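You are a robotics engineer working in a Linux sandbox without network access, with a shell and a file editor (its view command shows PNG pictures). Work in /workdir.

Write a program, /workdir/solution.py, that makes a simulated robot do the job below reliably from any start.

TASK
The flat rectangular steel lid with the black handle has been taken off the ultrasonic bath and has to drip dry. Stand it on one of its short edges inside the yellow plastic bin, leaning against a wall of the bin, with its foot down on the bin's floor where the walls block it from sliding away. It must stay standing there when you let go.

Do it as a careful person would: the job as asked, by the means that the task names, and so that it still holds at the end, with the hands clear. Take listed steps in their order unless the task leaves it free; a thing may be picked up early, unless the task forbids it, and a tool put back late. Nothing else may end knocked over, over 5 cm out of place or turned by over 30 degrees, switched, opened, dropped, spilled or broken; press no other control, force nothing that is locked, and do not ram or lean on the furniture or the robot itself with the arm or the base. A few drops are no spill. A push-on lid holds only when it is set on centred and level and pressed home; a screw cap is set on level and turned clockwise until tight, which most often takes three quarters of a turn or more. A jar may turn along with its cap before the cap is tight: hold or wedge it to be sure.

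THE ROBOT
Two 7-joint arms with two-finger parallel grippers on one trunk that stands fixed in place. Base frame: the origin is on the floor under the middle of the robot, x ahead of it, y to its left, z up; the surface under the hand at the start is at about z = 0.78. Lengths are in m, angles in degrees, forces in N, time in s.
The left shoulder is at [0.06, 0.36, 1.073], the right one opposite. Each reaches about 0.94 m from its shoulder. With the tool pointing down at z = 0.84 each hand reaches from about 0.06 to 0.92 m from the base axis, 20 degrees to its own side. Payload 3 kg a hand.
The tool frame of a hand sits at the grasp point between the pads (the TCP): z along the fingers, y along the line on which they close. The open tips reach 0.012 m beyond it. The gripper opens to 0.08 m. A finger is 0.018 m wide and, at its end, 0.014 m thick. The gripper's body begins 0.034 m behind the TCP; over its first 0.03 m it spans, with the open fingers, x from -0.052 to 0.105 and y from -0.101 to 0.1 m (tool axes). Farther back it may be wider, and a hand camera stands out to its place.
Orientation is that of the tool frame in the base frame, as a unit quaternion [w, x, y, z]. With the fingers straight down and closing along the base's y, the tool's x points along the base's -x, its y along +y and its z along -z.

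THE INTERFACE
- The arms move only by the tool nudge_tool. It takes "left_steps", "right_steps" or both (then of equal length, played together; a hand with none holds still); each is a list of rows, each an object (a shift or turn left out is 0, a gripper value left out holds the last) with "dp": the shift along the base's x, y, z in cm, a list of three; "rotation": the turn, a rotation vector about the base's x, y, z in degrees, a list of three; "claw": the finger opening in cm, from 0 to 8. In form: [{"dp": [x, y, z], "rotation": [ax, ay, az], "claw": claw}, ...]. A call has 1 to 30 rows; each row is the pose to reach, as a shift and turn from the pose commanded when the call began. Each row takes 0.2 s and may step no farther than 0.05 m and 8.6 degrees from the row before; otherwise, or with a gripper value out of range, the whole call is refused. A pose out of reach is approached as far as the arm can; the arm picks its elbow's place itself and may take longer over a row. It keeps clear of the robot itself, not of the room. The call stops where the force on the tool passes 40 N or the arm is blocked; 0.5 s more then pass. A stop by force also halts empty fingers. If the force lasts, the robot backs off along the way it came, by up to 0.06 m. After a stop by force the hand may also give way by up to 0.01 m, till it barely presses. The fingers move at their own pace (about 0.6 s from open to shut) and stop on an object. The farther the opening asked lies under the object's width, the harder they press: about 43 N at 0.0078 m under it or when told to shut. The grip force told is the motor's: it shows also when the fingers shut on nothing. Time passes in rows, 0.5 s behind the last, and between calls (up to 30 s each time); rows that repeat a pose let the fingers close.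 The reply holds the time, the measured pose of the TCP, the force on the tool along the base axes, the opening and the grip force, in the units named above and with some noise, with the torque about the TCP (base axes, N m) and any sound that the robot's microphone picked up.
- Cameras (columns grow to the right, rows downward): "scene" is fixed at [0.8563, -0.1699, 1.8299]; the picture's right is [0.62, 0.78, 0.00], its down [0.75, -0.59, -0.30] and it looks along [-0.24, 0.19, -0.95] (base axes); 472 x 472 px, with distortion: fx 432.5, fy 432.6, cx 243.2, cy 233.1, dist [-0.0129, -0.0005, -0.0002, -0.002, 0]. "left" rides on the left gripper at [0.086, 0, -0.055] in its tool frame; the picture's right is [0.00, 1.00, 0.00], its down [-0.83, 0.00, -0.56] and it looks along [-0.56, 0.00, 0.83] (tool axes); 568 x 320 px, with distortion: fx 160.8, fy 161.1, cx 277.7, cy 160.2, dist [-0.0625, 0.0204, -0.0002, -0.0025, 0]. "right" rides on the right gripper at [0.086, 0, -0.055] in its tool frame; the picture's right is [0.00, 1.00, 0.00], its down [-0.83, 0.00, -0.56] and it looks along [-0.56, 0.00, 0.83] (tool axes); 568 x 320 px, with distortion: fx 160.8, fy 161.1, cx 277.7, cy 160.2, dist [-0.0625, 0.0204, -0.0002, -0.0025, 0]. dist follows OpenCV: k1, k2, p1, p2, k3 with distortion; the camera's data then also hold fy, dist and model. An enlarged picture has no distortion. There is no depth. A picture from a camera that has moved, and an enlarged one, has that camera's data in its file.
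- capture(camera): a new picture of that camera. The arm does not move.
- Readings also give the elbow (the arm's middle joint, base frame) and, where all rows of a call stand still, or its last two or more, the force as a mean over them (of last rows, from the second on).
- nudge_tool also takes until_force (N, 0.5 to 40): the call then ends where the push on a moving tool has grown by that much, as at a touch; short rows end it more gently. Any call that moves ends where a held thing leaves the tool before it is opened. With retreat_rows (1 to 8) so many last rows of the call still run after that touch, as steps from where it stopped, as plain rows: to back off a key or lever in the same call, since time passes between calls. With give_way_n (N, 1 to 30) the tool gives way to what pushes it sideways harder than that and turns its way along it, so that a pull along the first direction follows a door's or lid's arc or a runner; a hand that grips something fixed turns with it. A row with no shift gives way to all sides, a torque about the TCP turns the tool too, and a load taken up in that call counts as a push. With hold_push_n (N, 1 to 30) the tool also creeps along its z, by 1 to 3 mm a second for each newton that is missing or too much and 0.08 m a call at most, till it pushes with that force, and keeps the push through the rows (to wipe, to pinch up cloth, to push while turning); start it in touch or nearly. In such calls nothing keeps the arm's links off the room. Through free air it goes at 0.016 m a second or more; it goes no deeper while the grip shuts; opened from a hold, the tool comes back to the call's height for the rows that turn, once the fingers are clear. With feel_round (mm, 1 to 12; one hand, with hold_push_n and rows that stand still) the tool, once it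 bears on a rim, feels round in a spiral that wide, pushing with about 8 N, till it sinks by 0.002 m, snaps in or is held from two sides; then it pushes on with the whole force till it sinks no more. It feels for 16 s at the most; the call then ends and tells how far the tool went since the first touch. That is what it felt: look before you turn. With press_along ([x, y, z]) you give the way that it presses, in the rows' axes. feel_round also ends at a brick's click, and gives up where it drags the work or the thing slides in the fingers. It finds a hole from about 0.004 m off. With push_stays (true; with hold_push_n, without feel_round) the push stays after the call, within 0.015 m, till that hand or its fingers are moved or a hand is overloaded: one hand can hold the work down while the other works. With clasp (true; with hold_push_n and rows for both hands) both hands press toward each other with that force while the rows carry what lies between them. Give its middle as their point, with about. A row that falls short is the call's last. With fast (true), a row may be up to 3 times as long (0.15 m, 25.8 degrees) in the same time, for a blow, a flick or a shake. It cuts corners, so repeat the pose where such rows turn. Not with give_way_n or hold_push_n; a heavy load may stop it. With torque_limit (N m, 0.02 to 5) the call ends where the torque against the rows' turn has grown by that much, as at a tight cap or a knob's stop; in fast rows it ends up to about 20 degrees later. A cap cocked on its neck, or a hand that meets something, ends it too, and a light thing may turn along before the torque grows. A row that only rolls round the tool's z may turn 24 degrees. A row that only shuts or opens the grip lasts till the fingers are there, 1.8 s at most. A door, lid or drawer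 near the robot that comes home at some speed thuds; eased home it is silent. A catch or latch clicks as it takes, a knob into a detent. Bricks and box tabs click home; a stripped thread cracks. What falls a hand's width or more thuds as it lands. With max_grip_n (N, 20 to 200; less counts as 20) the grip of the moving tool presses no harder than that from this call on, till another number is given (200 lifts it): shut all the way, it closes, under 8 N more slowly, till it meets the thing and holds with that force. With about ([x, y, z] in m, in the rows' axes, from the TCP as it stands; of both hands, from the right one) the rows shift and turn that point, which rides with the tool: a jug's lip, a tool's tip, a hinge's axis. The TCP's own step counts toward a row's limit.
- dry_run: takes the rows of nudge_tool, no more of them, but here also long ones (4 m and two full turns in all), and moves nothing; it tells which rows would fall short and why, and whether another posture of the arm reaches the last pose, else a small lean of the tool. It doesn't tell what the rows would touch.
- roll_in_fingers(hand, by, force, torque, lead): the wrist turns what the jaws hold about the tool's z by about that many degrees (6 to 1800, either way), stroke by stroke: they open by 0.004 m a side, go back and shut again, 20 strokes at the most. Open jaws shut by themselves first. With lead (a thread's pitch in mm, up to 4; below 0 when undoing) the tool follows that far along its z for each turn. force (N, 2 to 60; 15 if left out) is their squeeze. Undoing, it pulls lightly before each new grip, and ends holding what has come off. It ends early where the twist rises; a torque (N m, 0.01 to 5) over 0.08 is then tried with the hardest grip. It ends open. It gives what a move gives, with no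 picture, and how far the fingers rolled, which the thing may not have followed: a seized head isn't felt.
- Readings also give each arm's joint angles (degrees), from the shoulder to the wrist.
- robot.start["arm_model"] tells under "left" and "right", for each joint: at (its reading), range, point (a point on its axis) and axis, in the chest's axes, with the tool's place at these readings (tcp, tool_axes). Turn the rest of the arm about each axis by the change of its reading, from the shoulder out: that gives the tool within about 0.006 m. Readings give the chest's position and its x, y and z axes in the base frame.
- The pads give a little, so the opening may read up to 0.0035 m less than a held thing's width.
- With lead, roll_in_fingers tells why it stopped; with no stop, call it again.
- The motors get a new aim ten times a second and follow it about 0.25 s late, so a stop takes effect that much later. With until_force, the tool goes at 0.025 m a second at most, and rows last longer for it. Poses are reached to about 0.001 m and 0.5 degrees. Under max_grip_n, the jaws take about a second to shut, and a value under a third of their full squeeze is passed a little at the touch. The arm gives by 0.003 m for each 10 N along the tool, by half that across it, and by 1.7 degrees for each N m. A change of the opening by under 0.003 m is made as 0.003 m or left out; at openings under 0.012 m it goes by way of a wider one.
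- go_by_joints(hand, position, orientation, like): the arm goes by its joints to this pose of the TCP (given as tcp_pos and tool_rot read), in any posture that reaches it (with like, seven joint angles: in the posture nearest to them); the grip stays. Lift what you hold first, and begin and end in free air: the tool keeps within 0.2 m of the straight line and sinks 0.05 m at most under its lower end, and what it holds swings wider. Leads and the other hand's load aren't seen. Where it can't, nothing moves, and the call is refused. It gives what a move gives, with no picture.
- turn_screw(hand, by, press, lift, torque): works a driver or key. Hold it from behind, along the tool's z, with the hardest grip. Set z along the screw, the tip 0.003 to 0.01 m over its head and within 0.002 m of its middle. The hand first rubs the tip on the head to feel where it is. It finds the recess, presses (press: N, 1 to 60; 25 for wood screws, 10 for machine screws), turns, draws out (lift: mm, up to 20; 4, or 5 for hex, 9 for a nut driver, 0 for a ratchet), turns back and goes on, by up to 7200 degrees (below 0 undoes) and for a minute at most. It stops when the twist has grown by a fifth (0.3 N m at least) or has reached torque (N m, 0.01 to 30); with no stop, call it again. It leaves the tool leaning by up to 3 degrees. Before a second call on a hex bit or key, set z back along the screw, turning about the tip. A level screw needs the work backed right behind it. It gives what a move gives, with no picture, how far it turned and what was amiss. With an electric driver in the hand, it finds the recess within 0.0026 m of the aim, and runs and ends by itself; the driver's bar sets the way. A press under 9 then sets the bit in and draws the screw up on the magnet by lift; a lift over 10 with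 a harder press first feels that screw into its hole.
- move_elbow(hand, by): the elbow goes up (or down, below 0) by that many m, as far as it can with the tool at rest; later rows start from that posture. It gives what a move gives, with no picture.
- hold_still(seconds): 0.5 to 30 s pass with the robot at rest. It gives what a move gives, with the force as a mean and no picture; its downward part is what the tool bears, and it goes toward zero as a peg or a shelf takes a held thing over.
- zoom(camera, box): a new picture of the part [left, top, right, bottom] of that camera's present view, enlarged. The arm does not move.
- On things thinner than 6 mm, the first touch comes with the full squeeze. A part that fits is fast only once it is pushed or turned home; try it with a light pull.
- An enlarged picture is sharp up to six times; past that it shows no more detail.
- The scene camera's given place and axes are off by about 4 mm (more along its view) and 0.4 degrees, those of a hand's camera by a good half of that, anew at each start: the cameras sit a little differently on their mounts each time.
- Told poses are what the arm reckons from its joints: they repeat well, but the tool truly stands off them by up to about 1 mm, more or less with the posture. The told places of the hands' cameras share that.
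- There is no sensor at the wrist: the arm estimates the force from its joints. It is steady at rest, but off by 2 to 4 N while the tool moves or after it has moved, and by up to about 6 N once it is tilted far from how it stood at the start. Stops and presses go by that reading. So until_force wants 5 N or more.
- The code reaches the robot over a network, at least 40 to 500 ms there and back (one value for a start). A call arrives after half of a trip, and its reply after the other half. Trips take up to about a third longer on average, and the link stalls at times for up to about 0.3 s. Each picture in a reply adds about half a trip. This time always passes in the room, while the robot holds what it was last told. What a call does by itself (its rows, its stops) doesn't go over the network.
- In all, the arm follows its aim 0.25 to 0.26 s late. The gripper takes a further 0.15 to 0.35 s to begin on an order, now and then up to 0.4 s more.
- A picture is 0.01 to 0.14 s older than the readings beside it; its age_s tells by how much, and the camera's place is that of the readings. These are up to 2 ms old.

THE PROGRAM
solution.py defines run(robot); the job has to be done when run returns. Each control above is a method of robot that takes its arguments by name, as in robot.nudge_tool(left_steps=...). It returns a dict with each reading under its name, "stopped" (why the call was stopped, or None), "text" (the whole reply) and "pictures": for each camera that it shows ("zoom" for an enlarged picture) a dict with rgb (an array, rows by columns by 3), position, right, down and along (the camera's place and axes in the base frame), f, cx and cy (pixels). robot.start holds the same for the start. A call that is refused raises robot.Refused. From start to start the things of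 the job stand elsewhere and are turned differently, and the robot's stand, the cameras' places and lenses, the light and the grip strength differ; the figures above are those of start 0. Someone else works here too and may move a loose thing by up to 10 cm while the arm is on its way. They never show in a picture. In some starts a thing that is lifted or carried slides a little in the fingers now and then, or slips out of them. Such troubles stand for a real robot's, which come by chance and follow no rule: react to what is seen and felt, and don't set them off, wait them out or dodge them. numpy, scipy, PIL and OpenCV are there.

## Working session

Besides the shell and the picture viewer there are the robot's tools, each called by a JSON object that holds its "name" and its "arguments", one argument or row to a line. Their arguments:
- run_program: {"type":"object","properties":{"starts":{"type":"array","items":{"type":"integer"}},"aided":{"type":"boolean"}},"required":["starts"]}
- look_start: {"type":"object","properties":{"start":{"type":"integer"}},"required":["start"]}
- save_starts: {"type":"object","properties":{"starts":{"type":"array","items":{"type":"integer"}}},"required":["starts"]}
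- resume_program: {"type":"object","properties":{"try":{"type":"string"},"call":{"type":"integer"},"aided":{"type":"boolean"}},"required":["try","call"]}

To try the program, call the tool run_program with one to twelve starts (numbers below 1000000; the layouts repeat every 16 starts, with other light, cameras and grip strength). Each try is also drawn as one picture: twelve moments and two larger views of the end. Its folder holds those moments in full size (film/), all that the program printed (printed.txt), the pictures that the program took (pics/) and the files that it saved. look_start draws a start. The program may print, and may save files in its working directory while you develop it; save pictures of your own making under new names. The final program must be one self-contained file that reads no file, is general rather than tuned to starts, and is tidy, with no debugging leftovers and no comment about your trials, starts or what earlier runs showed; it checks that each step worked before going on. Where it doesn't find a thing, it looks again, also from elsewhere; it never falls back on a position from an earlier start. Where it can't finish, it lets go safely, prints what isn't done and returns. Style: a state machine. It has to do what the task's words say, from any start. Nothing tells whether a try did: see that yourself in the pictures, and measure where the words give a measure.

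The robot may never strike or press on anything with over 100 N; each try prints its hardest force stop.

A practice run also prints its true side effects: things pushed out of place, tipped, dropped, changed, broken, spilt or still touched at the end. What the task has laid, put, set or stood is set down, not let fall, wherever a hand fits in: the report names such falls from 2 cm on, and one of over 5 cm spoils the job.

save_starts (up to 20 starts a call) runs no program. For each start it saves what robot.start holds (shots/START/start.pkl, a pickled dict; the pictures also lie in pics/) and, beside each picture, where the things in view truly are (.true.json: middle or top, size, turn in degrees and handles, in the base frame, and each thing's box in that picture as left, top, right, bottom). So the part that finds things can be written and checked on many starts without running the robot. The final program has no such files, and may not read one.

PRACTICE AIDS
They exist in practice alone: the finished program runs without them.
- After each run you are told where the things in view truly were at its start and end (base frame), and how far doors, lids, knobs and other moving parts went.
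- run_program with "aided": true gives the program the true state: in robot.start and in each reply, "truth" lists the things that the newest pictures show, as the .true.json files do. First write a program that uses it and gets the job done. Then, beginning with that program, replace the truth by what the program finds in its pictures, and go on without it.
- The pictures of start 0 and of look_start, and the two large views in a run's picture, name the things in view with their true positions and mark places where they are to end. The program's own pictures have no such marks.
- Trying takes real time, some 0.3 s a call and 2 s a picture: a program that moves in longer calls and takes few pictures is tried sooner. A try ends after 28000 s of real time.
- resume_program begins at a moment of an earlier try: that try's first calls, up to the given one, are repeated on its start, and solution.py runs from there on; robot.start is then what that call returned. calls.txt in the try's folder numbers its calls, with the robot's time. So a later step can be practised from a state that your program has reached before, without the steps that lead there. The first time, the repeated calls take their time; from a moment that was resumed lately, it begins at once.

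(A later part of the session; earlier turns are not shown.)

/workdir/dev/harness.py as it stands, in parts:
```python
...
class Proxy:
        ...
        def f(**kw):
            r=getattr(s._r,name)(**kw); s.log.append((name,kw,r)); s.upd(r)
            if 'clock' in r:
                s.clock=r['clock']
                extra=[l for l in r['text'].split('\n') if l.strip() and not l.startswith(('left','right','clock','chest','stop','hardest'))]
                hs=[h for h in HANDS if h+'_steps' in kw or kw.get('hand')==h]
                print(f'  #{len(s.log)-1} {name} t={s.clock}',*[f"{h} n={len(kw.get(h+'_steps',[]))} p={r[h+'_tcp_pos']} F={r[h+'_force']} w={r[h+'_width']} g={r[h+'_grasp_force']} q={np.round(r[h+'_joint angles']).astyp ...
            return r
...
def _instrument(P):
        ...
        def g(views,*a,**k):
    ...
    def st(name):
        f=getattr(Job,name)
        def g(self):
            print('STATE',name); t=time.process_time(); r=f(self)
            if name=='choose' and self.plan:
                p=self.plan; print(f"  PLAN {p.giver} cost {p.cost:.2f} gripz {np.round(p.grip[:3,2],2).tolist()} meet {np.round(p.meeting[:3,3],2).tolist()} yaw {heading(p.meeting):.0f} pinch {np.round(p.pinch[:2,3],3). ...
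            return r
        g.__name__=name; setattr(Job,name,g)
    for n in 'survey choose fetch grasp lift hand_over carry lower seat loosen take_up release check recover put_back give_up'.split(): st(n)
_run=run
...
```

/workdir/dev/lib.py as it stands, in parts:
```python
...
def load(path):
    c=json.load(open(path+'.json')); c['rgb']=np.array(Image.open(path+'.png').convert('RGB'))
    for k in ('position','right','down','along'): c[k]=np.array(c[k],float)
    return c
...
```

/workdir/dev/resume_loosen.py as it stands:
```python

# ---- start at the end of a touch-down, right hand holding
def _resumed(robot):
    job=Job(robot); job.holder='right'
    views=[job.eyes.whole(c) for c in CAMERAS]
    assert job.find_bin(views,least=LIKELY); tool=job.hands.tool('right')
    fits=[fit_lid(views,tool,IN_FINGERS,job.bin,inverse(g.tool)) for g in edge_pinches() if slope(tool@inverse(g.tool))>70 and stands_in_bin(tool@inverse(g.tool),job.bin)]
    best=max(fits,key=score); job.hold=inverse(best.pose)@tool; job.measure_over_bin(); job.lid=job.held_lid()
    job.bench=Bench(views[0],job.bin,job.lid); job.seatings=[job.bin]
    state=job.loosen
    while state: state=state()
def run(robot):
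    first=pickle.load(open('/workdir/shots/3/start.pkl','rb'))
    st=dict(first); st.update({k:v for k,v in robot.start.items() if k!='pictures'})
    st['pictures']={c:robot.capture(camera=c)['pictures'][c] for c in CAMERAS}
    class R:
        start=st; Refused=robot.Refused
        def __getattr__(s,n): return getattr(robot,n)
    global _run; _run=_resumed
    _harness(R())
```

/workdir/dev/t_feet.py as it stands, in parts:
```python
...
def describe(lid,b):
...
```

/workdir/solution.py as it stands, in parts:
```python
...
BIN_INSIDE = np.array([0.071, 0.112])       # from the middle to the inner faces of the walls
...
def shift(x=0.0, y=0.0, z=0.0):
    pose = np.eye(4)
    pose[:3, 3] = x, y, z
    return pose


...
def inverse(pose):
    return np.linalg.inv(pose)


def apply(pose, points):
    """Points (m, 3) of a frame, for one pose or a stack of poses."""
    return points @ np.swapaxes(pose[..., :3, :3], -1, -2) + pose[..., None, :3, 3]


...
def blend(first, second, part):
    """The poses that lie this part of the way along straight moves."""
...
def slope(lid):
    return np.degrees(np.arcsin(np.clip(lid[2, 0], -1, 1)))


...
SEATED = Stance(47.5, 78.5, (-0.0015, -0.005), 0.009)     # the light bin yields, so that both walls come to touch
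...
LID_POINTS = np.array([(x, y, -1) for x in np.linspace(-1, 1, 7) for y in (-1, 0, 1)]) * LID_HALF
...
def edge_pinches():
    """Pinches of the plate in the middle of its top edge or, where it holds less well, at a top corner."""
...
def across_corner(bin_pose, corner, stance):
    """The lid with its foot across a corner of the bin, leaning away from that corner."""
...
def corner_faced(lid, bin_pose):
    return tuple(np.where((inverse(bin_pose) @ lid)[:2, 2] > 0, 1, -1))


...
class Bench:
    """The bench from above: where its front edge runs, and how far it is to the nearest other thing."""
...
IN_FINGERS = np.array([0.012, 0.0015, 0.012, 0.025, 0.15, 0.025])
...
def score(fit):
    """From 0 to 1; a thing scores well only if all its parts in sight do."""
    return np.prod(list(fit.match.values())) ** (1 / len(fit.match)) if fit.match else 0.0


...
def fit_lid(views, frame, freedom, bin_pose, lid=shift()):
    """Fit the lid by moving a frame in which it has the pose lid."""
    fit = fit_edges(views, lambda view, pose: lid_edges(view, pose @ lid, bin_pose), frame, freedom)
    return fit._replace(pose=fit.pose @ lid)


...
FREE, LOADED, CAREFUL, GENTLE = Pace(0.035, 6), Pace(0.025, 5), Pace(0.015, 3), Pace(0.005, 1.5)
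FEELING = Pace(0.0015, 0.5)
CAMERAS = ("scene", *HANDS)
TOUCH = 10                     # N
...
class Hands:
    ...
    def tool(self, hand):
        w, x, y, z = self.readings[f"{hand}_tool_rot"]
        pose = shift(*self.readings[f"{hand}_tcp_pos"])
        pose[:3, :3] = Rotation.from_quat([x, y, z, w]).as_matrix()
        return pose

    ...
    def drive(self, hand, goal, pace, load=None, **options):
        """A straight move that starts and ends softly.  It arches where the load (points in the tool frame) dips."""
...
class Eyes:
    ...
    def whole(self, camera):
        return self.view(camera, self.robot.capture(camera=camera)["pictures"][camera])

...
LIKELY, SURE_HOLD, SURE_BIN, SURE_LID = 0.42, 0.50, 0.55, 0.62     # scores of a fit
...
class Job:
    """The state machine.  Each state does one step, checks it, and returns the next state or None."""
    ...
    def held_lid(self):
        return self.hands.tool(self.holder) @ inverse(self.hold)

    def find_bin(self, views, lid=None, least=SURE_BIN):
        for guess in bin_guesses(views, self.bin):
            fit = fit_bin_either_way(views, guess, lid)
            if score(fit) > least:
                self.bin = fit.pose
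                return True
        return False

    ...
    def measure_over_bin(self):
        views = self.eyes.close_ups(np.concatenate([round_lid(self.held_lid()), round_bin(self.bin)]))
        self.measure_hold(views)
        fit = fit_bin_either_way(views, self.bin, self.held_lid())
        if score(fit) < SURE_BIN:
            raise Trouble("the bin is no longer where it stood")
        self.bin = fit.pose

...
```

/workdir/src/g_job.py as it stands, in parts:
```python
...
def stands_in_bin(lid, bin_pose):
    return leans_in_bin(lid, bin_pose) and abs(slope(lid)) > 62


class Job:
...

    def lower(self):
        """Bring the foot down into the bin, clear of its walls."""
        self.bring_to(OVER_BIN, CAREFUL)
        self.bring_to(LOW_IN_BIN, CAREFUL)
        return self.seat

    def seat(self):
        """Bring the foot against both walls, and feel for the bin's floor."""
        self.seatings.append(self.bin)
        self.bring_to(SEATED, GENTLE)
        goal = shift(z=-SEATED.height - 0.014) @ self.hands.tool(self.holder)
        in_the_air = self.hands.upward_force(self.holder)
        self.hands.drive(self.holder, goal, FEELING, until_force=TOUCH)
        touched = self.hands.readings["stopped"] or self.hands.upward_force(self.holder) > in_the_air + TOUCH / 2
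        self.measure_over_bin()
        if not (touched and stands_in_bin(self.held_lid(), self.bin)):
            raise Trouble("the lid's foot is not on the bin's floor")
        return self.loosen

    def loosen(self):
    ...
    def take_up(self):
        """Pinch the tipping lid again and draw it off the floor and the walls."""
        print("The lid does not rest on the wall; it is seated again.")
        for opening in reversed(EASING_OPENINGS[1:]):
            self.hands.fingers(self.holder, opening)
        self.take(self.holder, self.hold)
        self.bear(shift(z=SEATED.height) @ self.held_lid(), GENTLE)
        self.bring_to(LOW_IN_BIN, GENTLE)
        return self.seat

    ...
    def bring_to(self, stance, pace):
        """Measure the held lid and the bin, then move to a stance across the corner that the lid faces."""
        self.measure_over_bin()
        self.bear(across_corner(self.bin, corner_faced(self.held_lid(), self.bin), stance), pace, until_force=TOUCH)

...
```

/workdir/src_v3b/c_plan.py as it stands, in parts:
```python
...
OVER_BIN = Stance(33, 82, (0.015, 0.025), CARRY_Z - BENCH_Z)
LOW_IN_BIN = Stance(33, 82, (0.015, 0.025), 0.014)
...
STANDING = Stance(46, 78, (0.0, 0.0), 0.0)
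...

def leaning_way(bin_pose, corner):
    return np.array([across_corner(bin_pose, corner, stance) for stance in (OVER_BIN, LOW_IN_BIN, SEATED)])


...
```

View /tmp/a.png

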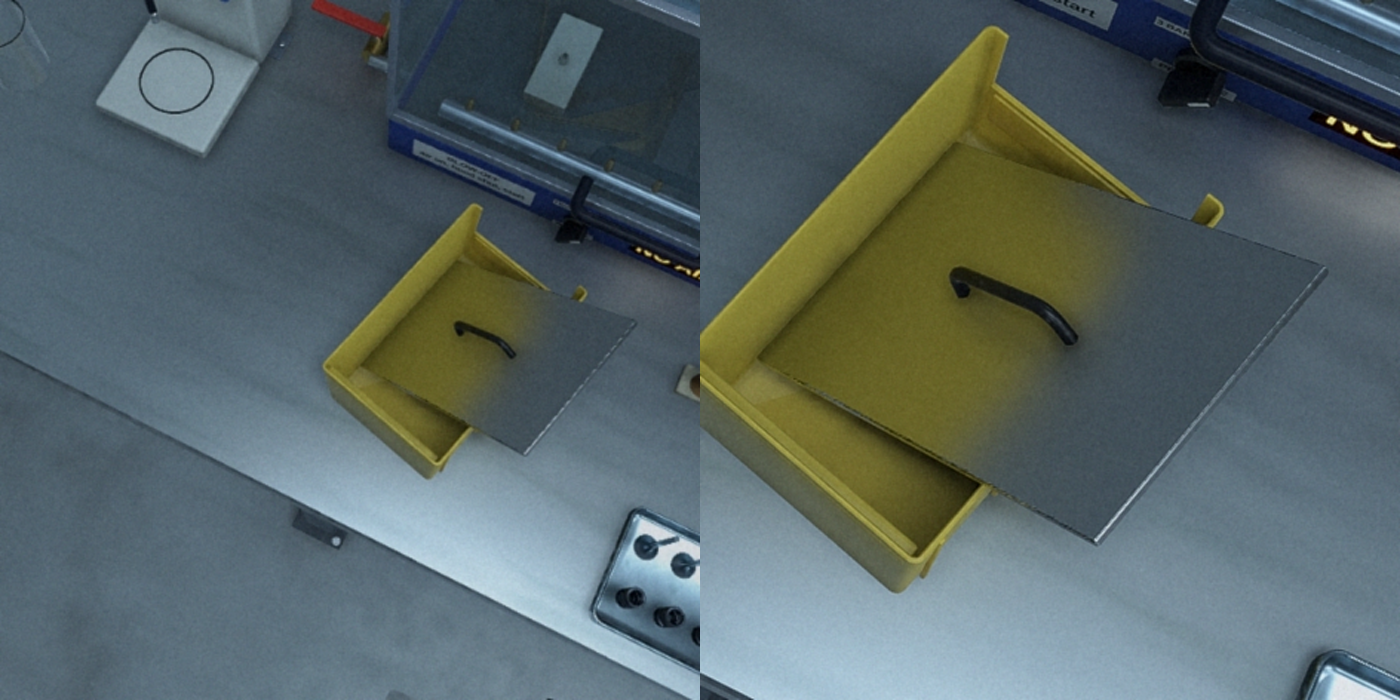

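```bash
cd /workdir; sed -n 36,62p runs/041_start2071/calls.txt | cut -c1-150; echo; sed -n 36,62p runs/042_start2077/calls.txt | cut -c1-150; cat shots/3/*.true.json 2>/dev/null | head -5; ls shots/3 shots/3/pics; python3 -c "
import json,glob
t=json.load(open(glob.glob('/workdir/shots/3/**/*scene.true.json',recursive=True)[0]))
for o in (t['things'] if isinstance(t,dict) else t):
    if o['name'] in('bath lid','parts bin'): print(o)"
```

```text
36 62.9 s go_by_joints
37 63.1 s capture
38 63.5 s capture
39 63.9 s capture
40 67.6 s nudge_tool
41 70.7 s go_by_joints
42 70.9 s zoom
43 71.2 s zoom
44 71.6 s capture
45 73.5 s nudge_tool
46 73.8 s zoom
47 74.1 s zoom
48 74.5 s capture
49 81.2 s nudge_tool
50 81.4 s zoom
51 81.8 s zoom
52 82.2 s capture
53 86.0 s nudge_tool
54 89.6 s nudge_tool
55 89.8 s zoom
56 90.2 s zoom
57 90.5 s capture
58 93.9 s go_by_joints
59 95.4 s nudge_tool
60 97.0 s nudge_tool
61 98.3 s nudge_tool
62 99.7 s nudge_tool

36 64.7 s capture
37 65.1 s capture
38 65.6 s capture
39 69.5 s nudge_tool
40 72.6 s go_by_joints
41 72.9 s zoom
42 73.4 s capture
43 73.8 s capture
44 75.8 s nudge_tool
45 76.1 s zoom
46 76.6 s capture
47 77.0 s capture
48 84.1 s nudge_tool
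49 84.4 s zoom
50 84.9 s zoom
51 85.3 s capture
52 89.4 s nudge_tool
53 92.4 s nudge_tool
54 92.7 s zoom
55 93.1 s zoom
56 93.6 s capture
57 96.9 s go_by_joints
58 98.5 s nudge_tool
59 100.1 s nudge_tool
60 101.7 s nudge_tool
61 103.2 s nudge_tool
62 104.8 s nudge_tool
shots/3:
pics
start.pkl

shots/3/pics:
000_left.json
000_left.png
000_left.true.json
000_right.json
000_right.png
000_right.true.json
000_scene.json
000_scene.png
000_scene.true.json
{'name': 'bath lid', 'centre': [0.741, 0.333, 0.796], 'size': [0.262, 0.168, 0.031], 'yaw': -6.0, 'tilt': 0, 'foot_top_z': [0.78, 0.811], 'handles': [[0.741, 0.333, 0.806]], 'box': [220, 342, 379, 474]}
{'name': 'parts bin', 'centre': [0.82, -0.016, 0.842], 'size': [0.15, 0.235, 0.125], 'yaw': 140.0, 'tilt': 0, 'foot_top_z': [0.78, 0.905], 'handles': [[0.893, 0.072, 0.845]], 'box': [130, 185, 240, 324]}
```

```bash
cd /workdir; cat > dev/resume_seat.py <<'E'

# ---- start low in the bin, right hand holding; experiment: seat in small steps with measurements
def _say(job,robot,tag):
    job.measure_over_bin(); T=robot.T
    l,b=T['bath lid'],T['parts bin']
    print('SAY',tag,describe(job.held_lid(),job.bin),'| true lid',l['centre'],l['yaw'],l['tilt'],l['foot_top_z'],'bin',b['centre'],b['yaw'],b['tilt'],b['foot_top_z'])
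def _resumed(robot):
    job=Job(robot); job.holder='right'
    views=[job.eyes.whole(c) for c in CAMERAS]
    assert job.find_bin(views,least=LIKELY); tool=job.hands.tool('right')
    fits=[fit_lid(views,tool,IN_FINGERS,job.bin,inverse(g.tool)) for g in edge_pinches() if slope(tool@inverse(g.tool))>70 and apply(tool@inverse(g.tool),LID_POINTS)[:,2].min()<.82]
    best=max(fits,key=score); job.hold=inverse(best.pose)@tool; job.measure_over_bin(); job.lid=job.held_lid()
    job.bench=Bench(views[0],job.bin,job.lid)
    _say(job,robot,'low')
    first=job.hands.tool('right'); goal=across_corner(job.bin,corner_faced(job.held_lid(),job.bin),SEATED)@job.hold
    for part in (.4,.55,.7,.8,.9,1):
        job.hands.drive('right',blend(first,goal,part),GENTLE,until_force=TOUCH); _say(job,robot,part)
    job.hands.drive('right', shift(z=-SEATED.height - 0.014) @ job.hands.tool('right'), FEELING, until_force=TOUCH); _say(job,robot,'down')
def run(robot):
    first=pickle.load(open('/workdir/shots/3/start.pkl','rb'))
    st=dict(first); st.update({k:v for k,v in robot.start.items() if k!='pictures'})
    st['pictures']={c:robot.capture(camera=c)['pictures'][c] for c in CAMERAS}
    class R:
        start=st; Refused=robot.Refused
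        def __getattr__(s,n): return getattr(robot,n)
    global _run; _run=_resumed
    _harness(R())
E
(cat src/*.py dev/harness.py; echo "_harness=run"; sed -n '/^def describe/,/return f"corner/p' dev/t_feet.py; cat dev/resume_seat.py) > solution.py
```

```text
(no output)
```

{"name": "resume_program", "arguments": {
  "try": "041_start2071",
  "call": 49,
  "aided": true
}}

```text
start 2071: the program ran to its end; ended at 112 s after 40 calls; force stops 0; side effects: sonic lid is still touched; picture: runs/046_start2071/film.png
truly, at the start (base frame, m): bath lid middle [0.874, 0.094, 0.796], turned 10.0 degrees; parts bin middle [0.802, -0.139, 0.842], turned 92.0 degrees; valve spring middle [0.684, -0.38, 0.805], turned -90.0 degrees; engine valve middle [0.742, -0.38, 0.835], turned -90.0 degrees; valve spring middle [0.684, -0.422, 0.805], turned -50.0 degrees
truly, at the end (base frame, m): bath lid middle [0.772, -0.12, 0.911], turned -137.0 degrees; parts bin middle [0.796, -0.139, 0.842], turned 89.0 degrees; air pressure selector middle [1.027, -0.171, 0.814], turned to 45.0 degrees (shut -45.0, open 45.0); engine valve middle [0.742, -0.38, 0.835], turned -90.0 degrees; tester probe middle [1.027, 0.33, 1.089], slid to 0.0 (shut 0.0, open 0.11); valve spring middle [0.684, -0.38, 0.805], turned -90.0 degrees; felt dauber middle [0.93, -0.37, 0.813], turned -90.0 degrees; engine valve middle [0.742, -0.422, 0.835], turned -90.0 degrees; blow-off hood middle [1.137, -0.23, 1.064], turned to -0.0 degrees (shut 0.0, open 105.0); valve spring middle [0.684, -0.422, 0.805], turned -50.0 degrees; measure button middle [1.063, 0.28, 0.92], slid to -0.0 (shut 0.0, open 0.004); engine valve middle [0.742, -0.464, 0.835], turned -90.0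 degrees; valve spring middle [0.684, -0.464, 0.805], turned -10.0 degrees; blow-off stop button middle [1.032, -0.378, 0.808], slid to -0.0 (shut 0.0, open 0.004); long steel tray middle [0.712, -0.48, 0.791], turned -90.0 degrees; engine valve middle [0.742, -0.506, 0.835], turned -90.0 degrees
truly, parts that move: measure button slides from 0 (shut) to 4 (open) mm: -0 at the start, -0 to -0 on the way, -0 at the end; air valve lever turns from 0 (shut) to 90 (open) degrees: 0 at the start, 0 to 0 on the way, 0 at the end; air pressure selector turns from -45 (shut) to 45 (open) degrees: 45 at the start, 45 to 45 on the way, 45 at the end; tester probe slides from 0 (shut) to 110 (open) mm: 0 at the start, 0 to 0 on the way, 0 at the end; blow-off hood turns from 0 (shut) to 105 (open) degrees: -0 at the start, -0 to -0 on the way, -0 at the end; blow-off stop button slides from 0 (shut) to 4 (open) mm: -0 at the start, -0 to -0 on the way, -0 at the end
```

```bash
cd /workdir; cat runs/046_start2071/out.txt | cut -c1-260
```

```text
    #3 fit_bin slr 0.78 0.80/0.76 [0.804, -0.14, 0.78] hd 91 sl 0.0  ERR [ 1.6 -1.   0.5] -0.7
    #3 fit_bin slr 0.65 0.56/0.75 [0.801, -0.14, 0.78] hd -89 sl -0.0  ERR [-1.2 -0.7  0.5] -1.0
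    #6 fit_held_lid slr 0.86 0.85/0.86 [0.81, -0.146, 0.93] hd -116 sl 81.2 slid [-0.3 -0.1 -0. ] [ 0.1 -0.2 -0.6] ERR [-10.4 -22.5  -4.7] 1.1
    #6 fit_bin slr 0.81 0.79/0.84 [0.803, -0.14, 0.78] hd 92 sl 0.0  ERR [ 1.1 -0.7  0.5] -0.2
    #6 fit_bin slr 0.62 0.46/0.83 [0.8, -0.14, 0.78] hd -88 sl -0.0  ERR [-1.9 -0.9  0.5] -0.1
    #9 fit_held_lid slr 0.85 0.84/0.85 [0.81, -0.146, 0.93] hd -116 sl 81.4 slid [-0.2 -0.1  0.2] [ 0.2 -0.  -0.2] ERR [-10.4 -23.1  -4.9] 1.1
    #9 fit_bin slr 0.81 0.79/0.83 [0.803, -0.14, 0.78] hd 92 sl 0.0  ERR [ 1.1 -0.7  0.5] -0.2
    #9 fit_bin slr 0.60 0.44/0.83 [0.8, -0.14, 0.78] hd -88 sl -0.0  ERR [-1.8 -0.6  0.5] -0.2
SAY low corner -1+1 skew 31.6 slope 81.5 sidegap 39.9 z 20.0 endgap 57.5 z 21.8 endx -57.0 rimgap 27.8 rimy 61.7 | true lid [0.814, -0.134, 0.933] 63.0 81 [0.8, 1.066] bin [0.802, -0.139, 0.842] 92.0 0 [0.78, 0.905]
  #10 nudge_tool t=90.6 right n=8 p=[0.7928, -0.1429, 1.0359] F=[-1.2, 2.1, -1.2] w=0.006 g=30.1 q=[33, 41, -22, 69, 7, 66, 52]   
    #13 fit_held_lid slr 0.85 0.84/0.87 [0.792, -0.142, 0.924] hd -71 sl 89.2 slid [0.9 0.1 0.8] [ 0.1 -0.3  0.1] ERR [-13.2 -22.8  -1.6] 10.8
    #13 fit_bin slr 0.82 0.84/0.80 [0.803, -0.14, 0.78] hd 92 sl 0.0  ERR [ 1.  -0.6  0.5] -0.3
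    #13 fit_bin slr 0.59 0.45/0.78 [0.8, -0.14, 0.78] hd -88 sl -0.0  ERR [-2.4 -0.8  0.5] -0.0
SAY 0.4 corner -1+1 skew 38.3 slope 89.6 sidegap 21.1 z 12.6 endgap 36.6 z 14.4 endx -54.2 rimgap 18.1 rimy 75.0 | true lid [0.798, -0.129, 0.926] 98.0 89 [0.794, 1.059] bin [0.802, -0.139, 0.842] 92.0 0 [0.78, 0.905]
  #14 nudge_tool t=93.7 right n=4 p=[0.7894, -0.1354, 1.0342] F=[-0.8, 1.8, -0.7] w=0.006 g=29.9 q=[34, 43, -23, 65, 6, 71, 55]   
    #17 fit_held_lid slr 0.80 0.84/0.76 [0.787, -0.141, 0.923] hd 41 sl 87.4 slid [-2.2 -0.4  0.3] [-0.1 -0.   0. ] ERR [-12.9 -24.3  -0.4] 8.8
    #17 fit_bin slr 0.79 0.82/0.76 [0.803, -0.14, 0.78] hd 92 sl 0.0  ERR [ 1.  -0.7  0.5] -0.2
    #17 fit_bin slr 0.58 0.42/0.79 [0.8, -0.14, 0.78] hd -88 sl -0.0  ERR [-1.7 -0.6  0.5] -0.2
SAY 0.55 corner -1+1 skew 40.6 slope 87.5 sidegap 14.5 z 11.4 endgap 29.6 z 12.7 endx -52.9 rimgap 14.9 rimy 78.5 | true lid [0.792, -0.126, 0.924] -148.0 92 [0.792, 1.056] bin [0.802, -0.139, 0.842] 92.0 0 [0.78, 0.905]
  #18 nudge_tool t=96.7 right n=4 p=[0.7865, -0.13, 1.0329] F=[-1.0, 2.0, -1.1] w=0.006 g=29.2 q=[34, 46, -24, 59, 5, 76, 58]   
    #21 fit_held_lid slr 0.80 0.81/0.79 [0.778, -0.14, 0.921] hd 47 sl 84.3 slid [ 1.8 -1.4  0.6] [ 0.1 -0.5 -0.6] ERR [-15.1 -24.6   0.7] 7.6
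    #21 fit_bin slr 0.81 0.84/0.78 [0.803, -0.139, 0.78] hd 92 sl 0.0  ERR [0.9 0.4 0.5] -0.2
    #21 fit_bin slr 0.53 0.37/0.76 [0.799, -0.138, 0.78] hd -88 sl -0.0  ERR [-3.   0.6  0.5] -0.1
SAY 0.7 corner -1+1 skew 41.9 slope 84.3 sidegap 7.2 z 10.3 endgap 17.1 z 11.3 endx -48.4 rimgap 14.6 rimy 86.8 | true lid [0.785, -0.125, 0.922] -141.0 95 [0.789, 1.056] bin [0.802, -0.139, 0.842] 92.0 0 [0.78, 0.905]
  #22 nudge_tool t=99.5 right n=3 p=[0.7837, -0.1237, 1.0317] F=[-1.2, 1.6, -1.5] w=0.006 g=29.9 q=[34, 48, -24, 55, 5, 80, 60]   
    #25 fit_held_lid slr 0.83 0.82/0.85 [0.774, -0.138, 0.92] hd 43 sl 82.8 slid [-2.5 -1.1  0.9] [-0.5  0.7 -0.3] ERR [-15.6 -25.2   0.8] 0.3
    #25 fit_bin slr 0.79 0.86/0.73 [0.803, -0.138, 0.78] hd 91 sl 0.0  ERR [0.7 0.8 0.5] -0.8
    #25 fit_bin slr 0.60 0.46/0.78 [0.799, -0.138, 0.78] hd -89 sl -0.0  ERR [-3.2  1.1  0.5] -0.5
SAY 0.8 corner -1+1 skew 43.0 slope 82.8 sidegap 5.8 z 9.0 endgap 11.3 z 10.8 endx -49.4 rimgap 11.9 rimy 90.0 | true lid [0.781, -0.122, 0.921] -137.0 97 [0.789, 1.053] bin [0.802, -0.139, 0.842] 92.0 0 [0.78, 0.905]
  #26 nudge_tool t=102.4 right n=3 p=[0.7827, -0.1206, 1.0318] F=[-0.5, 1.4, -2.9] w=0.006 g=29.9 q=[34, 52, -24, 49, 4, 85, 62]   
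    #29 fit_held_lid slr 0.80 0.78/0.82 [0.768, -0.136, 0.915] hd 30 sl 81.3 slid [-0.1 -1.1  6.5] [-1.   2.3  0.2] ERR [-18.9 -22.   -4.6] -16.2
    #29 fit_bin slr 0.78 0.84/0.73 [0.803, -0.139, 0.78] hd 91 sl 0.0  ERR [0.7 0.4 0.5] -0.8
    #29 fit_bin slr 0.63 0.52/0.77 [0.804, -0.139, 0.78] hd -89 sl -0.0  ERR [2.5 0.2 0.5] -0.9
SAY 0.9 corner -1+1 skew 44.7 slope 81.7 sidegap 7.9 z 1.0 endgap 1.9 z 8.3 endx -55.0 rimgap 7.5 rimy 94.4 | true lid [0.778, -0.123, 0.921] -134.0 99 [0.789, 1.053] bin [0.802, -0.139, 0.842] 92.0 0 [0.78, 0.905]
  #30 nudge_tool t=106.1 right n=3 p=[0.7793, -0.1152, 1.0299] F=[0.0, 0.4, -2.3] w=0.006 g=29.9 q=[33, 54, -24, 44, 4, 89, 64]   
    #33 fit_held_lid slr 0.79 0.82/0.76 [0.76, -0.129, 0.914] hd 24 sl 80.4 slid [ 1.6 -0.2 -1.5] [-0.9  1.  -0.2] ERR [-20.5 -18.3  -2.8] -20.8
    #33 fit_bin slr 0.81 0.83/0.80 [0.799, -0.138, 0.78] hd 89 sl 0.0  ERR [0.6 0.7 0.5] -0.7
    #33 fit_bin slr 0.65 0.52/0.81 [0.802, -0.139, 0.78] hd -91 sl -0.0  ERR [3.9 0.3 0.5] -0.8
SAY 1 corner -1+1 skew 44.4 slope 81.0 sidegap 14.6 z -0.4 endgap -4.3 z 9.6 endx -60.9 rimgap 1.9 rimy 98.6 | true lid [0.772, -0.119, 0.919] -135.0 101 [0.787, 1.051] bin [0.798, -0.139, 0.842] 90.0 0 [0.78, 0.905]
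  #34 nudge_tool t=110.6 right n=17 p=[0.7792, -0.1157, 1.0218] F=[-0.7, 0.8, -2.4] w=0.006 g=30.3 q=[34, 54, -24, 45, 4, 88, 64]   stopped in row 12 (right hand): the force on the tool changed by as much as was asked; the commanded pose now lies on the row's 
    #37 fit_held_lid slr 0.80 0.78/0.83 [0.761, -0.136, 0.909] hd 54 sl 78.9 slid [ 4.6 -0.5 -2.8] [ 1.5 -5.5 -0.9] ERR [-19.1 -24.6   0.3] 11.4
    #37 fit_bin slr 0.78 0.81/0.75 [0.797, -0.139, 0.78] hd 89 sl 0.0  ERR [1.3 0.4 0.5] -0.2
    #37 fit_bin slr 0.63 0.51/0.79 [0.801, -0.139, 0.78] hd -92 sl -0.0  ERR [5.5 0.  0.5] -0.6
SAY down corner -1+1 skew 42.3 slope 79.0 sidegap -2.0 z 2.1 endgap 1.7 z -2.5 endx -40.0 rimgap 10.4 rimy 96.2 | true lid [0.772, -0.12, 0.911] -137.0 101 [0.779, 1.043] bin [0.796, -0.139, 0.842] 89.0 0 [0.78, 0.905]
```

```bash
cd /workdir; python3 - <<'E'
p='dev/resume_seat.py'; s=open(p).read()
s=s.replace("best=max(fits,key=score);","best=max(fits,key=lambda f:score(f)+.2*len(f.match));")
open(p,'w').write(s)
p='dev/resume_loosen.py'; s=open(p).read()
s=s.replace("best=max(fits,key=score);","best=max(fits,key=lambda f:score(f)+.2*len(f.match));")
open(p,'w').write(s)
E
(cat src/*.py dev/harness.py; echo "_harness=run"; sed -n '/^def describe/,/return f"corner/p' dev/t_feet.py; cat dev/resume_seat.py) > solution.py
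```

```text
(no output)
```

{"name": "resume_program", "arguments": {
  "try": "041_start2071",
  "call": 49,
  "aided": true
}}

```text
start 2071: the program ran to its end; ended at 113 s after 40 calls; force stops 0; side effects: sonic lid is still touched; picture: runs/047_start2071/film.png
truly, at the start (base frame, m): bath lid middle [0.874, 0.094, 0.796], turned 10.0 degrees; parts bin middle [0.802, -0.139, 0.842], turned 92.0 degrees; valve spring middle [0.684, -0.38, 0.805], turned -90.0 degrees; engine valve middle [0.742, -0.38, 0.835], turned -90.0 degrees; valve spring middle [0.684, -0.422, 0.805], turned -50.0 degrees
truly, at the end (base frame, m): bath lid middle [0.853, -0.136, 0.917], turned 48.0 degrees; parts bin middle [0.814, -0.129, 0.842], turned 87.0 degrees; air pressure selector middle [1.027, -0.171, 0.814], turned to 45.0 degrees (shut -45.0, open 45.0); engine valve middle [0.742, -0.38, 0.835], turned -90.0 degrees; blow-off hood middle [1.137, -0.23, 1.064], turned to -0.0 degrees (shut 0.0, open 105.0); felt dauber middle [0.93, -0.37, 0.813], turned -90.0 degrees; valve spring middle [0.684, -0.38, 0.805], turned -90.0 degrees; engine valve middle [0.742, -0.422, 0.835], turned -90.0 degrees; tester probe middle [1.027, 0.33, 1.089], slid to 0.0 (shut 0.0, open 0.11); blow-off stop button middle [1.032, -0.378, 0.808], slid to -0.0 (shut 0.0, open 0.004); valve spring middle [0.684, -0.422, 0.805], turned -50.0 degrees; engine valve middle [0.742, -0.464, 0.835], turned -90.0 degrees; blow-off start button middle [1.032, -0.43, 0.808], slid to -0.0 (shut 0.0, open 0.004); valve spring middle [0.684, -0.464, 0.805], turned -10.0 degrees; measure button middle [1.063, 0.28, 0.92], slid to -0.0 (shut 0.0, open 0.004);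 engine valve middle [0.742, -0.506, 0.835], turned -90.0 degrees
truly, parts that move: air pressure selector turns from -45 (shut) to 45 (open) degrees: 45 at the start, 45 to 45 on the way, 45 at the end; blow-off hood turns from 0 (shut) to 105 (open) degrees: -0 at the start, -0 to -0 on the way, -0 at the end; tester probe slides from 0 (shut) to 110 (open) mm: 0 at the start, 0 to 0 on the way, 0 at the end; measure button slides from 0 (shut) to 4 (open) mm: -0 at the start, -0 to -0 on the way, -0 at the end; blow-off stop button slides from 0 (shut) to 4 (open) mm: -0 at the start, -0 to -0 on the way, -0 at the end; blow-off start button slides from 0 (shut) to 4 (open) mm: -0 at the start, -0 to -0 on the way, -0 at the end
```

```bash
cd /workdir; grep -v "hd -8[0-9] sl -0\|hd -9[0-9] sl -0" runs/047_start2071/out.txt | cut -c1-240
```

```text
    #3 fit_bin slr 0.78 0.79/0.77 [0.803, -0.14, 0.78] hd 91 sl 0.0  ERR [ 1.3 -1.2  0.5] -0.7
    #6 fit_held_lid slr 0.79 0.78/0.77/0.82 [0.807, -0.148, 0.928] hd -128 sl 82.7 slid [ 0.4 -0.  -0.6] [ 0.1 -0.  -0.2] ERR [-0.4 -3.2 -3.6] -10.9
    #6 fit_bin slr 0.81 0.82/0.81 [0.803, -0.14, 0.78] hd 92 sl 0.0  ERR [ 1.  -0.7  0.5] -0.4
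    #9 fit_held_lid slr 0.78 0.78/0.76/0.81 [0.808, -0.148, 0.928] hd -128 sl 82.7 slid [-0.4 -0.1  0.3] [-0.   0.1 -0. ] ERR [-0.1 -4.4 -3.8] -10.5
    #9 fit_bin slr 0.82 0.82/0.83 [0.803, -0.14, 0.78] hd 92 sl 0.0  ERR [ 1.1 -0.7  0.5] -0.2
SAY low corner +1-1 skew 31.9 slope 82.8 sidegap 24.8 z 15.9 endgap 27.5 z 18.7 endx -42.6 rimgap 17.9 rimy 75.9 | true lid [0.814, -0.133, 0.933] 63.0 81 [0.8, 1.066] bin [0.802, -0.139, 0.842] 92.0 0 [0.78, 0.905]
  #10 nudge_tool t=90.4 right n=6 p=[0.8117, -0.1623, 1.0371] F=[-0.8, 2.8, -1.6] w=0.006 g=29.7 q=[30, 38, -20, 76, 13, 54, 47]   
    #13 fit_held_lid slr 0.82 0.83/0.83/0.80 [0.82, -0.148, 0.925] hd -137 sl 81.1 slid [ 1.7 -0.   0.3] [ 0.  -0.8  0.1] ERR [-0.4 -4.1 -3.9] -14.4
    #13 fit_bin slr 0.82 0.82/0.81 [0.803, -0.139, 0.78] hd 92 sl 0.0  ERR [ 1.  -0.4  0.5] -0.4
SAY 0.4 corner +1-1 skew 38.1 slope 81.3 sidegap 17.3 z 12.9 endgap 15.3 z 17.8 endx -50.0 rimgap 10.0 rimy 84.0 | true lid [0.828, -0.134, 0.931] 57.0 80 [0.798, 1.064] bin [0.802, -0.139, 0.842] 92.0 0 [0.78, 0.905]
  #14 nudge_tool t=93.3 right n=3 p=[0.8173, -0.1634, 1.0355] F=[-2.1, 1.6, -2.3] w=0.006 g=29.9 q=[30, 39, -21, 74, 13, 54, 50]   
    #17 fit_held_lid slr 0.79 0.77/0.81/0.80 [0.827, -0.148, 0.924] hd -141 sl 80.4 slid [1.2 0.3 0. ] [ 0.2 -0.6  0. ] ERR [-0.1 -4.3 -4.3] -17.9
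    #17 fit_bin slr 0.81 0.80/0.82 [0.803, -0.136, 0.78] hd 91 sl 0.0  ERR [ 1.3 -0.7  0.5] -0.1
SAY 0.55 corner +1-1 skew 40.2 slope 80.6 sidegap 18.0 z 11.1 endgap 8.9 z 16.9 endx -55.5 rimgap 4.2 rimy 88.7 | true lid [0.835, -0.134, 0.93] 57.0 79 [0.797, 1.063] bin [0.802, -0.135, 0.842] 91.0 0 [0.78, 0.905]
  #18 nudge_tool t=96.3 right n=3 p=[0.8211, -0.1635, 1.0337] F=[-0.9, 0.2, -1.2] w=0.006 g=29.8 q=[30, 40, -21, 73, 14, 54, 52]   
    #21 fit_held_lid slr 0.76 0.66/0.79/0.83 [0.833, -0.147, 0.921] hd -136 sl 79.7 slid [-2.3 -0.1  2. ] [-0.3  0.8  0.1] ERR [ 0.2 -4.1 -6.1] -10.3
    #21 fit_bin slr 0.81 0.83/0.79 [0.803, -0.133, 0.78] hd 90 sl 0.0  ERR [ 0.5 -0.1  0.5] -0.9
SAY 0.7 corner +1-1 skew 41.3 slope 79.7 sidegap 16.0 z 9.9 endgap 4.2 z 12.6 endx -55.9 rimgap 1.0 rimy 92.9 | true lid [0.841, -0.134, 0.929] 54.0 78 [0.795, 1.062] bin [0.803, -0.133, 0.842] 91.0 0 [0.78, 0.905]
  #22 nudge_tool t=99.9 right n=3 p=[0.823, -0.1637, 1.0344] F=[-1.8, 0.0, -2.1] w=0.006 g=30.3 q=[30, 40, -21, 73, 14, 54, 53]   
    #25 fit_held_lid slr 0.74 0.64/0.75/0.85 [0.835, -0.146, 0.922] hd -135 sl 79.1 slid [-0.1 -0.1 -0.9] [-0.1  0.4  0.2] ERR [-0.3 -3.5 -4.1] -7.9
    #25 fit_bin slr 0.79 0.80/0.78 [0.804, -0.131, 0.78] hd 90 sl 0.0  ERR [ 0.8 -0.7  0.5] -0.0
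SAY 0.8 corner +1-1 skew 43.1 slope 79.1 sidegap 14.0 z 12.8 endgap 3.6 z 13.8 endx -57.7 rimgap -1.9 rimy 93.3 | true lid [0.844, -0.134, 0.929] 53.0 78 [0.796, 1.063] bin [0.803, -0.13, 0.842] 90.0 0 [0.78, 0.905]
  #26 nudge_tool t=103.5 right n=3 p=[0.8265, -0.1653, 1.0322] F=[-1.9, 2.1, -1.4] w=0.006 g=30.3 q=[29, 41, -21, 72, 14, 54, 54]   
    #29 fit_held_lid slr 0.79 0.78/0.76/0.84 [0.839, -0.148, 0.921] hd -137 sl 78.8 slid [ 0.3 -0.1 -0.9] [-0.1 -0.4 -0. ] ERR [ 0.  -3.3 -4.3] -10.3
    #29 fit_bin slr 0.82 0.82/0.81 [0.807, -0.13, 0.78] hd 89 sl 0.0  ERR [ 0.4 -0.   0.5] -0.1
SAY 0.9 corner +1-1 skew 43.5 slope 78.8 sidegap 15.1 z 11.4 endgap 2.3 z 12.9 endx -59.7 rimgap -4.1 rimy 93.6 | true lid [0.848, -0.136, 0.928] 53.0 78 [0.794, 1.061] bin [0.807, -0.13, 0.842] 89.0 0 [0.78, 0.905]
  #30 nudge_tool t=106.5 right n=3 p=[0.8289, -0.165, 1.0325] F=[-2.5, 1.9, -0.3] w=0.006 g=30.6 q=[30, 41, -22, 71, 14, 54, 56]   
    #33 fit_held_lid slr 0.80 0.78/0.79/0.85 [0.843, -0.148, 0.921] hd -138 sl 78.4 slid [-1.2 -0.5  1. ] [-0.   0.5  0.1] ERR [-0.  -3.9 -4.7] -7.6
    #33 fit_bin slr 0.82 0.82/0.81 [0.811, -0.13, 0.78] hd 88 sl 0.0  ERR [ 0.4 -0.6  0.5] -0.4
SAY 1 corner +1-1 skew 43.7 slope 78.4 sidegap 14.1 z 11.4 endgap 2.1 z 12.3 endx -59.1 rimgap -4.4 rimy 93.6 | true lid [0.852, -0.136, 0.928] 50.0 77 [0.794, 1.061] bin [0.811, -0.129, 0.842] 88.0 0 [0.78, 0.905]
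  #34 nudge_tool t=111.7 right n=17 p=[0.8292, -0.1648, 1.0214] F=[-0.3, 1.3, 0.1] w=0.006 g=29.8 q=[30, 41, -22, 72, 14, 52, 56]   stopped in row 15 (right hand): the force on the tool changed by as much as was asked; the commanded pose no
    #37 fit_held_lid slr 0.80 0.77/0.77/0.85 [0.843, -0.148, 0.91] hd -141 sl 78.3 slid [ 1.3 -0.1 -1.1] [-0.  -0.4 -0.2] ERR [-0.9 -3.7 -4. ] -8.8
    #37 fit_bin slr 0.82 0.82/0.82 [0.815, -0.13, 0.78] hd 86 sl 0.0  ERR [ 0.8 -0.6  0.5] -0.6
SAY down corner +1-1 skew 42.5 slope 78.3 sidegap 15.1 z 0.2 endgap 2.9 z 3.0 endx -57.6 rimgap -3.8 rimy 90.5 | true lid [0.853, -0.136, 0.917] 48.0 77 [0.784, 1.05] bin [0.814, -0.129, 0.842] 87.0 0 [0.78, 0.905]
```

```bash
cd /workdir; tail -5 runs/047_start2071/calls.txt; cat > dev/resume_open.py <<'E'

# ---- open the right hand step by step and tell the truth
def run(robot):
    def say(tag):
        r=robot.capture(camera='left'); t=r['truth']; T={o['name']:o for o in (t['things'] if isinstance(t,dict) else t)}
        l,b=T['bath lid'],T['parts bin']
        print(tag,l['centre'],l['yaw'],l['tilt'],l['foot_top_z'],l['handles'],'bin',b['centre'],b['yaw'],b['tilt'])
    say('start')
    for w in (1.0,1.4,1.9,2.4,2.8,3.4,4.0,4.7,5.5):
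        robot.nudge_tool(right_steps=[{'claw':w}]*2); say(w)
        robot.hold_still(seconds=2); say('  wait')
E
cp dev/resume_open.py solution.py
```

```text
85 107.5 s capture
86 111.7 s nudge_tool
87 112.0 s zoom
88 112.4 s zoom
89 112.7 s capture
```

{"name": "resume_program", "arguments": {
  "try": "047_start2071",
  "call": 89,
  "aided": true
}}

```text
start 2071: the program ran to its end; ended at 157 s after 37 calls; force stops 0; side effects: none; picture: runs/048_start2071/film.png
truly, at the start (base frame, m): bath lid middle [0.874, 0.094, 0.796], turned 10.0 degrees; parts bin middle [0.802, -0.139, 0.842], turned 92.0 degrees; valve spring middle [0.684, -0.38, 0.805], turned -90.0 degrees; engine valve middle [0.742, -0.38, 0.835], turned -90.0 degrees; valve spring middle [0.684, -0.422, 0.805], turned -50.0 degrees
truly, at the end (base frame, m): bath lid middle [0.848, -0.136, 0.915], turned 44.0 degrees; parts bin middle [0.814, -0.129, 0.842], turned 87.0 degrees; air pressure selector middle [1.027, -0.171, 0.814], turned to 45.0 degrees (shut -45.0, open 45.0); engine valve middle [0.742, -0.38, 0.835], turned -90.0 degrees; felt dauber middle [0.93, -0.37, 0.813], turned -90.0 degrees; blow-off hood middle [1.137, -0.23, 1.064], turned to -0.0 degrees (shut 0.0, open 105.0); valve spring middle [0.684, -0.38, 0.805], turned -90.0 degrees; engine valve middle [0.742, -0.422, 0.835], turned -90.0 degrees; tester probe middle [1.027, 0.33, 1.089], slid to 0.0 (shut 0.0, open 0.11); valve spring middle [0.684, -0.422, 0.805], turned -50.0 degrees; engine valve middle [0.742, -0.464, 0.835], turned -90.0 degrees; valve spring middle [0.684, -0.464, 0.805], turned -10.0 degrees; measure button middle [1.063, 0.28, 0.92], slid to -0.0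 (shut 0.0, open 0.004); engine valve middle [0.742, -0.506, 0.835], turned -90.0 degrees; long steel tray middle [0.712, -0.48, 0.791], turned -90.0 degrees; oil pad middle [0.93, -0.5, 0.788], turned -90.0 degrees
truly, parts that move: air pressure selector turns from -45 (shut) to 45 (open) degrees: 45 at the start, 45 to 45 on the way, 45 at the end; blow-off hood turns from 0 (shut) to 105 (open) degrees: -0 at the start, -0 to -0 on the way, -0 at the end; tester probe slides from 0 (shut) to 110 (open) mm: 0 at the start, 0 to 0 on the way, 0 at the end; measure button slides from 0 (shut) to 4 (open) mm: -0 at the start, -0 to -0 on the way, -0 at the end
start [0.853, -0.136, 0.917] 48.0 77 [0.784, 1.05] [[0.86, -0.129, 0.919]] bin [0.814, -0.129, 0.842] 87.0 0
1.0 [0.85, -0.135, 0.915] 43.0 77 [0.784, 1.046] [[0.857, -0.128, 0.917]] bin [0.814, -0.129, 0.842] 87.0 0
  wait [0.85, -0.135, 0.915] 43.0 77 [0.784, 1.046] [[0.857, -0.128, 0.917]] bin [0.814, -0.129, 0.842] 87.0 0
1.4 [0.849, -0.136, 0.915] 43.0 76 [0.784, 1.046] [[0.856, -0.129, 0.917]] bin [0.814, -0.129, 0.842] 87.0 0
  wait [0.849, -0.136, 0.915] 43.0 76 [0.784, 1.046] [[0.856, -0.129, 0.917]] bin [0.814, -0.129, 0.842] 87.0 0
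1.9 [0.848, -0.136, 0.915] 44.0 76 [0.784, 1.046] [[0.855, -0.129, 0.917]] bin [0.814, -0.129, 0.842] 87.0 0
  wait [0.848, -0.136, 0.915] 44.0 76 [0.784, 1.046] [[0.855, -0.129, 0.917]] bin [0.814, -0.129, 0.842] 87.0 0
2.4 [0.848, -0.136, 0.915] 44.0 76 [0.784, 1.046] [[0.855, -0.129, 0.917]] bin [0.814, -0.129, 0.842] 87.0 0
  wait [0.848, -0.136, 0.915] 44.0 76 [0.784, 1.046] [[0.855, -0.129, 0.917]] bin [0.814, -0.129, 0.842] 87.0 0
2.8 [0.848, -0.136, 0.915] 44.0 76 [0.784, 1.046] [[0.855, -0.129, 0.917]] bin [0.814, -0.129, 0.842] 87.0 0
  wait [0.848, -0.136, 0.915] 44.0 76 [0.784, 1.046] [[0.855, -0.129, 0.917]] bin [0.814, -0.129, 0.842] 87.0 0
3.4 [0.848, -0.136, 0.915] 44.0 76 [0.784, 1.046] [[0.855, -0.129, 0.917]] bin [0.814, -0.129, 0.842] 87.0 0
  wait [0.848, -0.136, 0.915] 44.0 76 [0.784, 1.046] [[0.855, -0.129, 0.917]] bin [0.814, -0.129, 0.842] 87.0 0
4.0 [0.848, -0.136, 0.915] 44.0 76 [0.784, 1.046] [[0.855, -0.129, 0.917]] bin [0.814, -0.129, 0.842] 87.0 0
  wait [0.848, -0.136, 0.915] 44.0 76 [0.784, 1.046] [[0.855, -0.129, 0.917]] bin [0.814, -0.129, 0.842] 87.0 0
4.7 [0.848, -0.136, 0.915] 44.0 76 [0.784, 1.046] [[0.855, -0.129, 0.917]] bin [0.814, -0.129, 0.842] 87.0 0
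  wait [0.848, -0.136, 0.915] 44.0 76 [0.784, 1.046] [[0.855, -0.129, 0.917]] bin [0.814, -0.129, 0.842] 87.0 0
5.5 [0.848, -0.136, 0.915] 44.0 76 [0.784, 1.046] [[0.855, -0.129, 0.917]] bin [0.814, -0.129, 0.842] 87.0 0
  wait [0.848, -0.136, 0.915] 44.0 76 [0.784, 1.046] [[0.855, -0.129, 0.917]] bin [0.814, -0.129, 0.842] 87.0 0
```

```bash
cd /workdir; cat runs/048_start2071/printed.txt
```

```text
start [0.853, -0.136, 0.917] 48.0 77 [0.784, 1.05] [[0.86, -0.129, 0.919]] bin [0.814, -0.129, 0.842] 87.0 0
1.0 [0.85, -0.135, 0.915] 43.0 77 [0.784, 1.046] [[0.857, -0.128, 0.917]] bin [0.814, -0.129, 0.842] 87.0 0
  wait [0.85, -0.135, 0.915] 43.0 77 [0.784, 1.046] [[0.857, -0.128, 0.917]] bin [0.814, -0.129, 0.842] 87.0 0
1.4 [0.849, -0.136, 0.915] 43.0 76 [0.784, 1.046] [[0.856, -0.129, 0.917]] bin [0.814, -0.129, 0.842] 87.0 0
  wait [0.849, -0.136, 0.915] 43.0 76 [0.784, 1.046] [[0.856, -0.129, 0.917]] bin [0.814, -0.129, 0.842] 87.0 0
1.9 [0.848, -0.136, 0.915] 44.0 76 [0.784, 1.046] [[0.855, -0.129, 0.917]] bin [0.814, -0.129, 0.842] 87.0 0
  wait [0.848, -0.136, 0.915] 44.0 76 [0.784, 1.046] [[0.855, -0.129, 0.917]] bin [0.814, -0.129, 0.842] 87.0 0
2.4 [0.848, -0.136, 0.915] 44.0 76 [0.784, 1.046] [[0.855, -0.129, 0.917]] bin [0.814, -0.129, 0.842] 87.0 0
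  wait [0.848, -0.136, 0.915] 44.0 76 [0.784, 1.046] [[0.855, -0.129, 0.917]] bin [0.814, -0.129, 0.842] 87.0 0
2.8 [0.848, -0.136, 0.915] 44.0 76 [0.784, 1.046] [[0.855, -0.129, 0.917]] bin [0.814, -0.129, 0.842] 87.0 0
  wait [0.848, -0.136, 0.915] 44.0 76 [0.784, 1.046] [[0.855, -0.129, 0.917]] bin [0.814, -0.129, 0.842] 87.0 0
3.4 [0.848, -0.136, 0.915] 44.0 76 [0.784, 1.046] [[0.855, -0.129, 0.917]] bin [0.814, -0.129, 0.842] 87.0 0
  wait [0.848, -0.136, 0.915] 44.0 76 [0.784, 1.046] [[0.855, -0.129, 0.917]] bin [0.814, -0.129, 0.842] 87.0 0
4.0 [0.848, -0.136, 0.915] 44.0 76 [0.784, 1.046] [[0.855, -0.129, 0.917]] bin [0.814, -0.129, 0.842] 87.0 0
  wait [0.848, -0.136, 0.915] 44.0 76 [0.784, 1.046] [[0.855, -0.129, 0.917]] bin [0.814, -0.129, 0.842] 87.0 0
4.7 [0.848, -0.136, 0.915] 44.0 76 [0.784, 1.046] [[0.855, -0.129, 0.917]] bin [0.814, -0.129, 0.842] 87.0 0
  wait [0.848, -0.136, 0.915] 44.0 76 [0.784, 1.046] [[0.855, -0.129, 0.917]] bin [0.814, -0.129, 0.842] 87.0 0
5.5 [0.848, -0.136, 0.915] 44.0 76 [0.784, 1.046] [[0.855, -0.129, 0.917]] bin [0.814, -0.129, 0.842] 87.0 0
  wait [0.848, -0.136, 0.915] 44.0 76 [0.784, 1.046] [[0.855, -0.129, 0.917]] bin [0.814, -0.129, 0.842] 87.0 0
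```

```bash
cd /workdir; cat dev/ed.py; python3 - <<'E'
import re
p='src/c_plan.py'; s=open(p).read()
s=s.replace('''def leaning_way(bin_pose, corner):''','''def reseated(lid, bin_pose):
    """The stance that follows a bin which has turned away from the seated lid: same contacts, but steeper."""
    local = inverse(bin_pose) @ lid
    foot = apply(local, LID_POINTS[:3] * (1, 1, -1))[:, :2] * corner_faced(lid, bin_pose)
    skew = np.degrees(np.arctan2(*np.abs(local[:2, 1])))
    return SEATED._replace(slope=SEATED.slope + np.clip(STANDING.skew + 1 - skew, 0, 4),
                           gaps=BIN_INSIDE - foot.max(axis=0) - (0.0005, 0.002))


def leaning_way(bin_pose, corner):''')
open(p,'w').write(s)
p='src/g_job.py'; s=open(p).read()
old=s[s.index('    def lower(self):'):s.index('        goal = shift(z=-SEATED.height - 0.014)')]
new='''    def lower(self):
        """Bring the foot down into the bin, clear of its walls."""
        for stance in (OVER_BIN, LOW_IN_BIN):
            self.measure_over_bin()
            self.bring_to(stance, CAREFUL)
        return self.seat

    def seat(self):
        """Bring the foot against both walls, and follow the bin as it yields."""
        self.measure_over_bin()
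        self.seatings.append(self.bin)
        self.bring_to(SEATED, GENTLE)
        self.measure_over_bin()
        self.bring_to(reseated(self.held_lid(), self.bin), GENTLE)
        return self.set_down

    def set_down(self):
        """Feel for the bin's floor."""
'''
s=s.replace(old,new)
s=s.replace('''        """Measure the held lid and the bin, then move to a stance across the corner that the lid faces."""
        self.measure_over_bin()
''','''        """Move the held lid to a stance across the corner of the bin that it faces."""
''')
s=s.replace('''        self.bring_to(LOW_IN_BIN, GENTLE)
''','''        self.measure_over_bin()
        self.bring_to(LOW_IN_BIN, GENTLE)
''')
open(p,'w').write(s)
p='dev/harness.py'; s=open(p).read()
s=s.replace('seat loosen','seat set_down loosen'); open(p,'w').write(s)
s=open('dev/resume_loosen.py').read().replace("and stands_in_bin(tool@inverse(g.tool),job.bin)","and apply(tool@inverse(g.tool),LID_POINTS)[:,2].min()<.82").replace("; job.seatings=[job.bin]","").replace("state=job.loosen","state=job.seat")
open('dev/resume_low.py','w').write(s)
E
(cat src/*.py dev/harness.py; echo "_harness=run"; cat dev/resume_low.py) > solution.py; python3 -c "import ast;ast.parse(open('solution.py').read())"
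```

```text
def sub(f,a,b):
    f='/workdir/src/'+f if not f.startswith('dev/') else '/workdir/'+f
    s=open(f).read(); assert s.count(a)==1,(f,s.count(a),a); open(f,'w').write(s.replace(a,b))
def between(f,a,b,new):
    f='/workdir/src/'+f
    s=open(f).read(); i=s.index(a); j=s.index(b,i); open(f,'w').write(s[:i]+new+s[j:])
```

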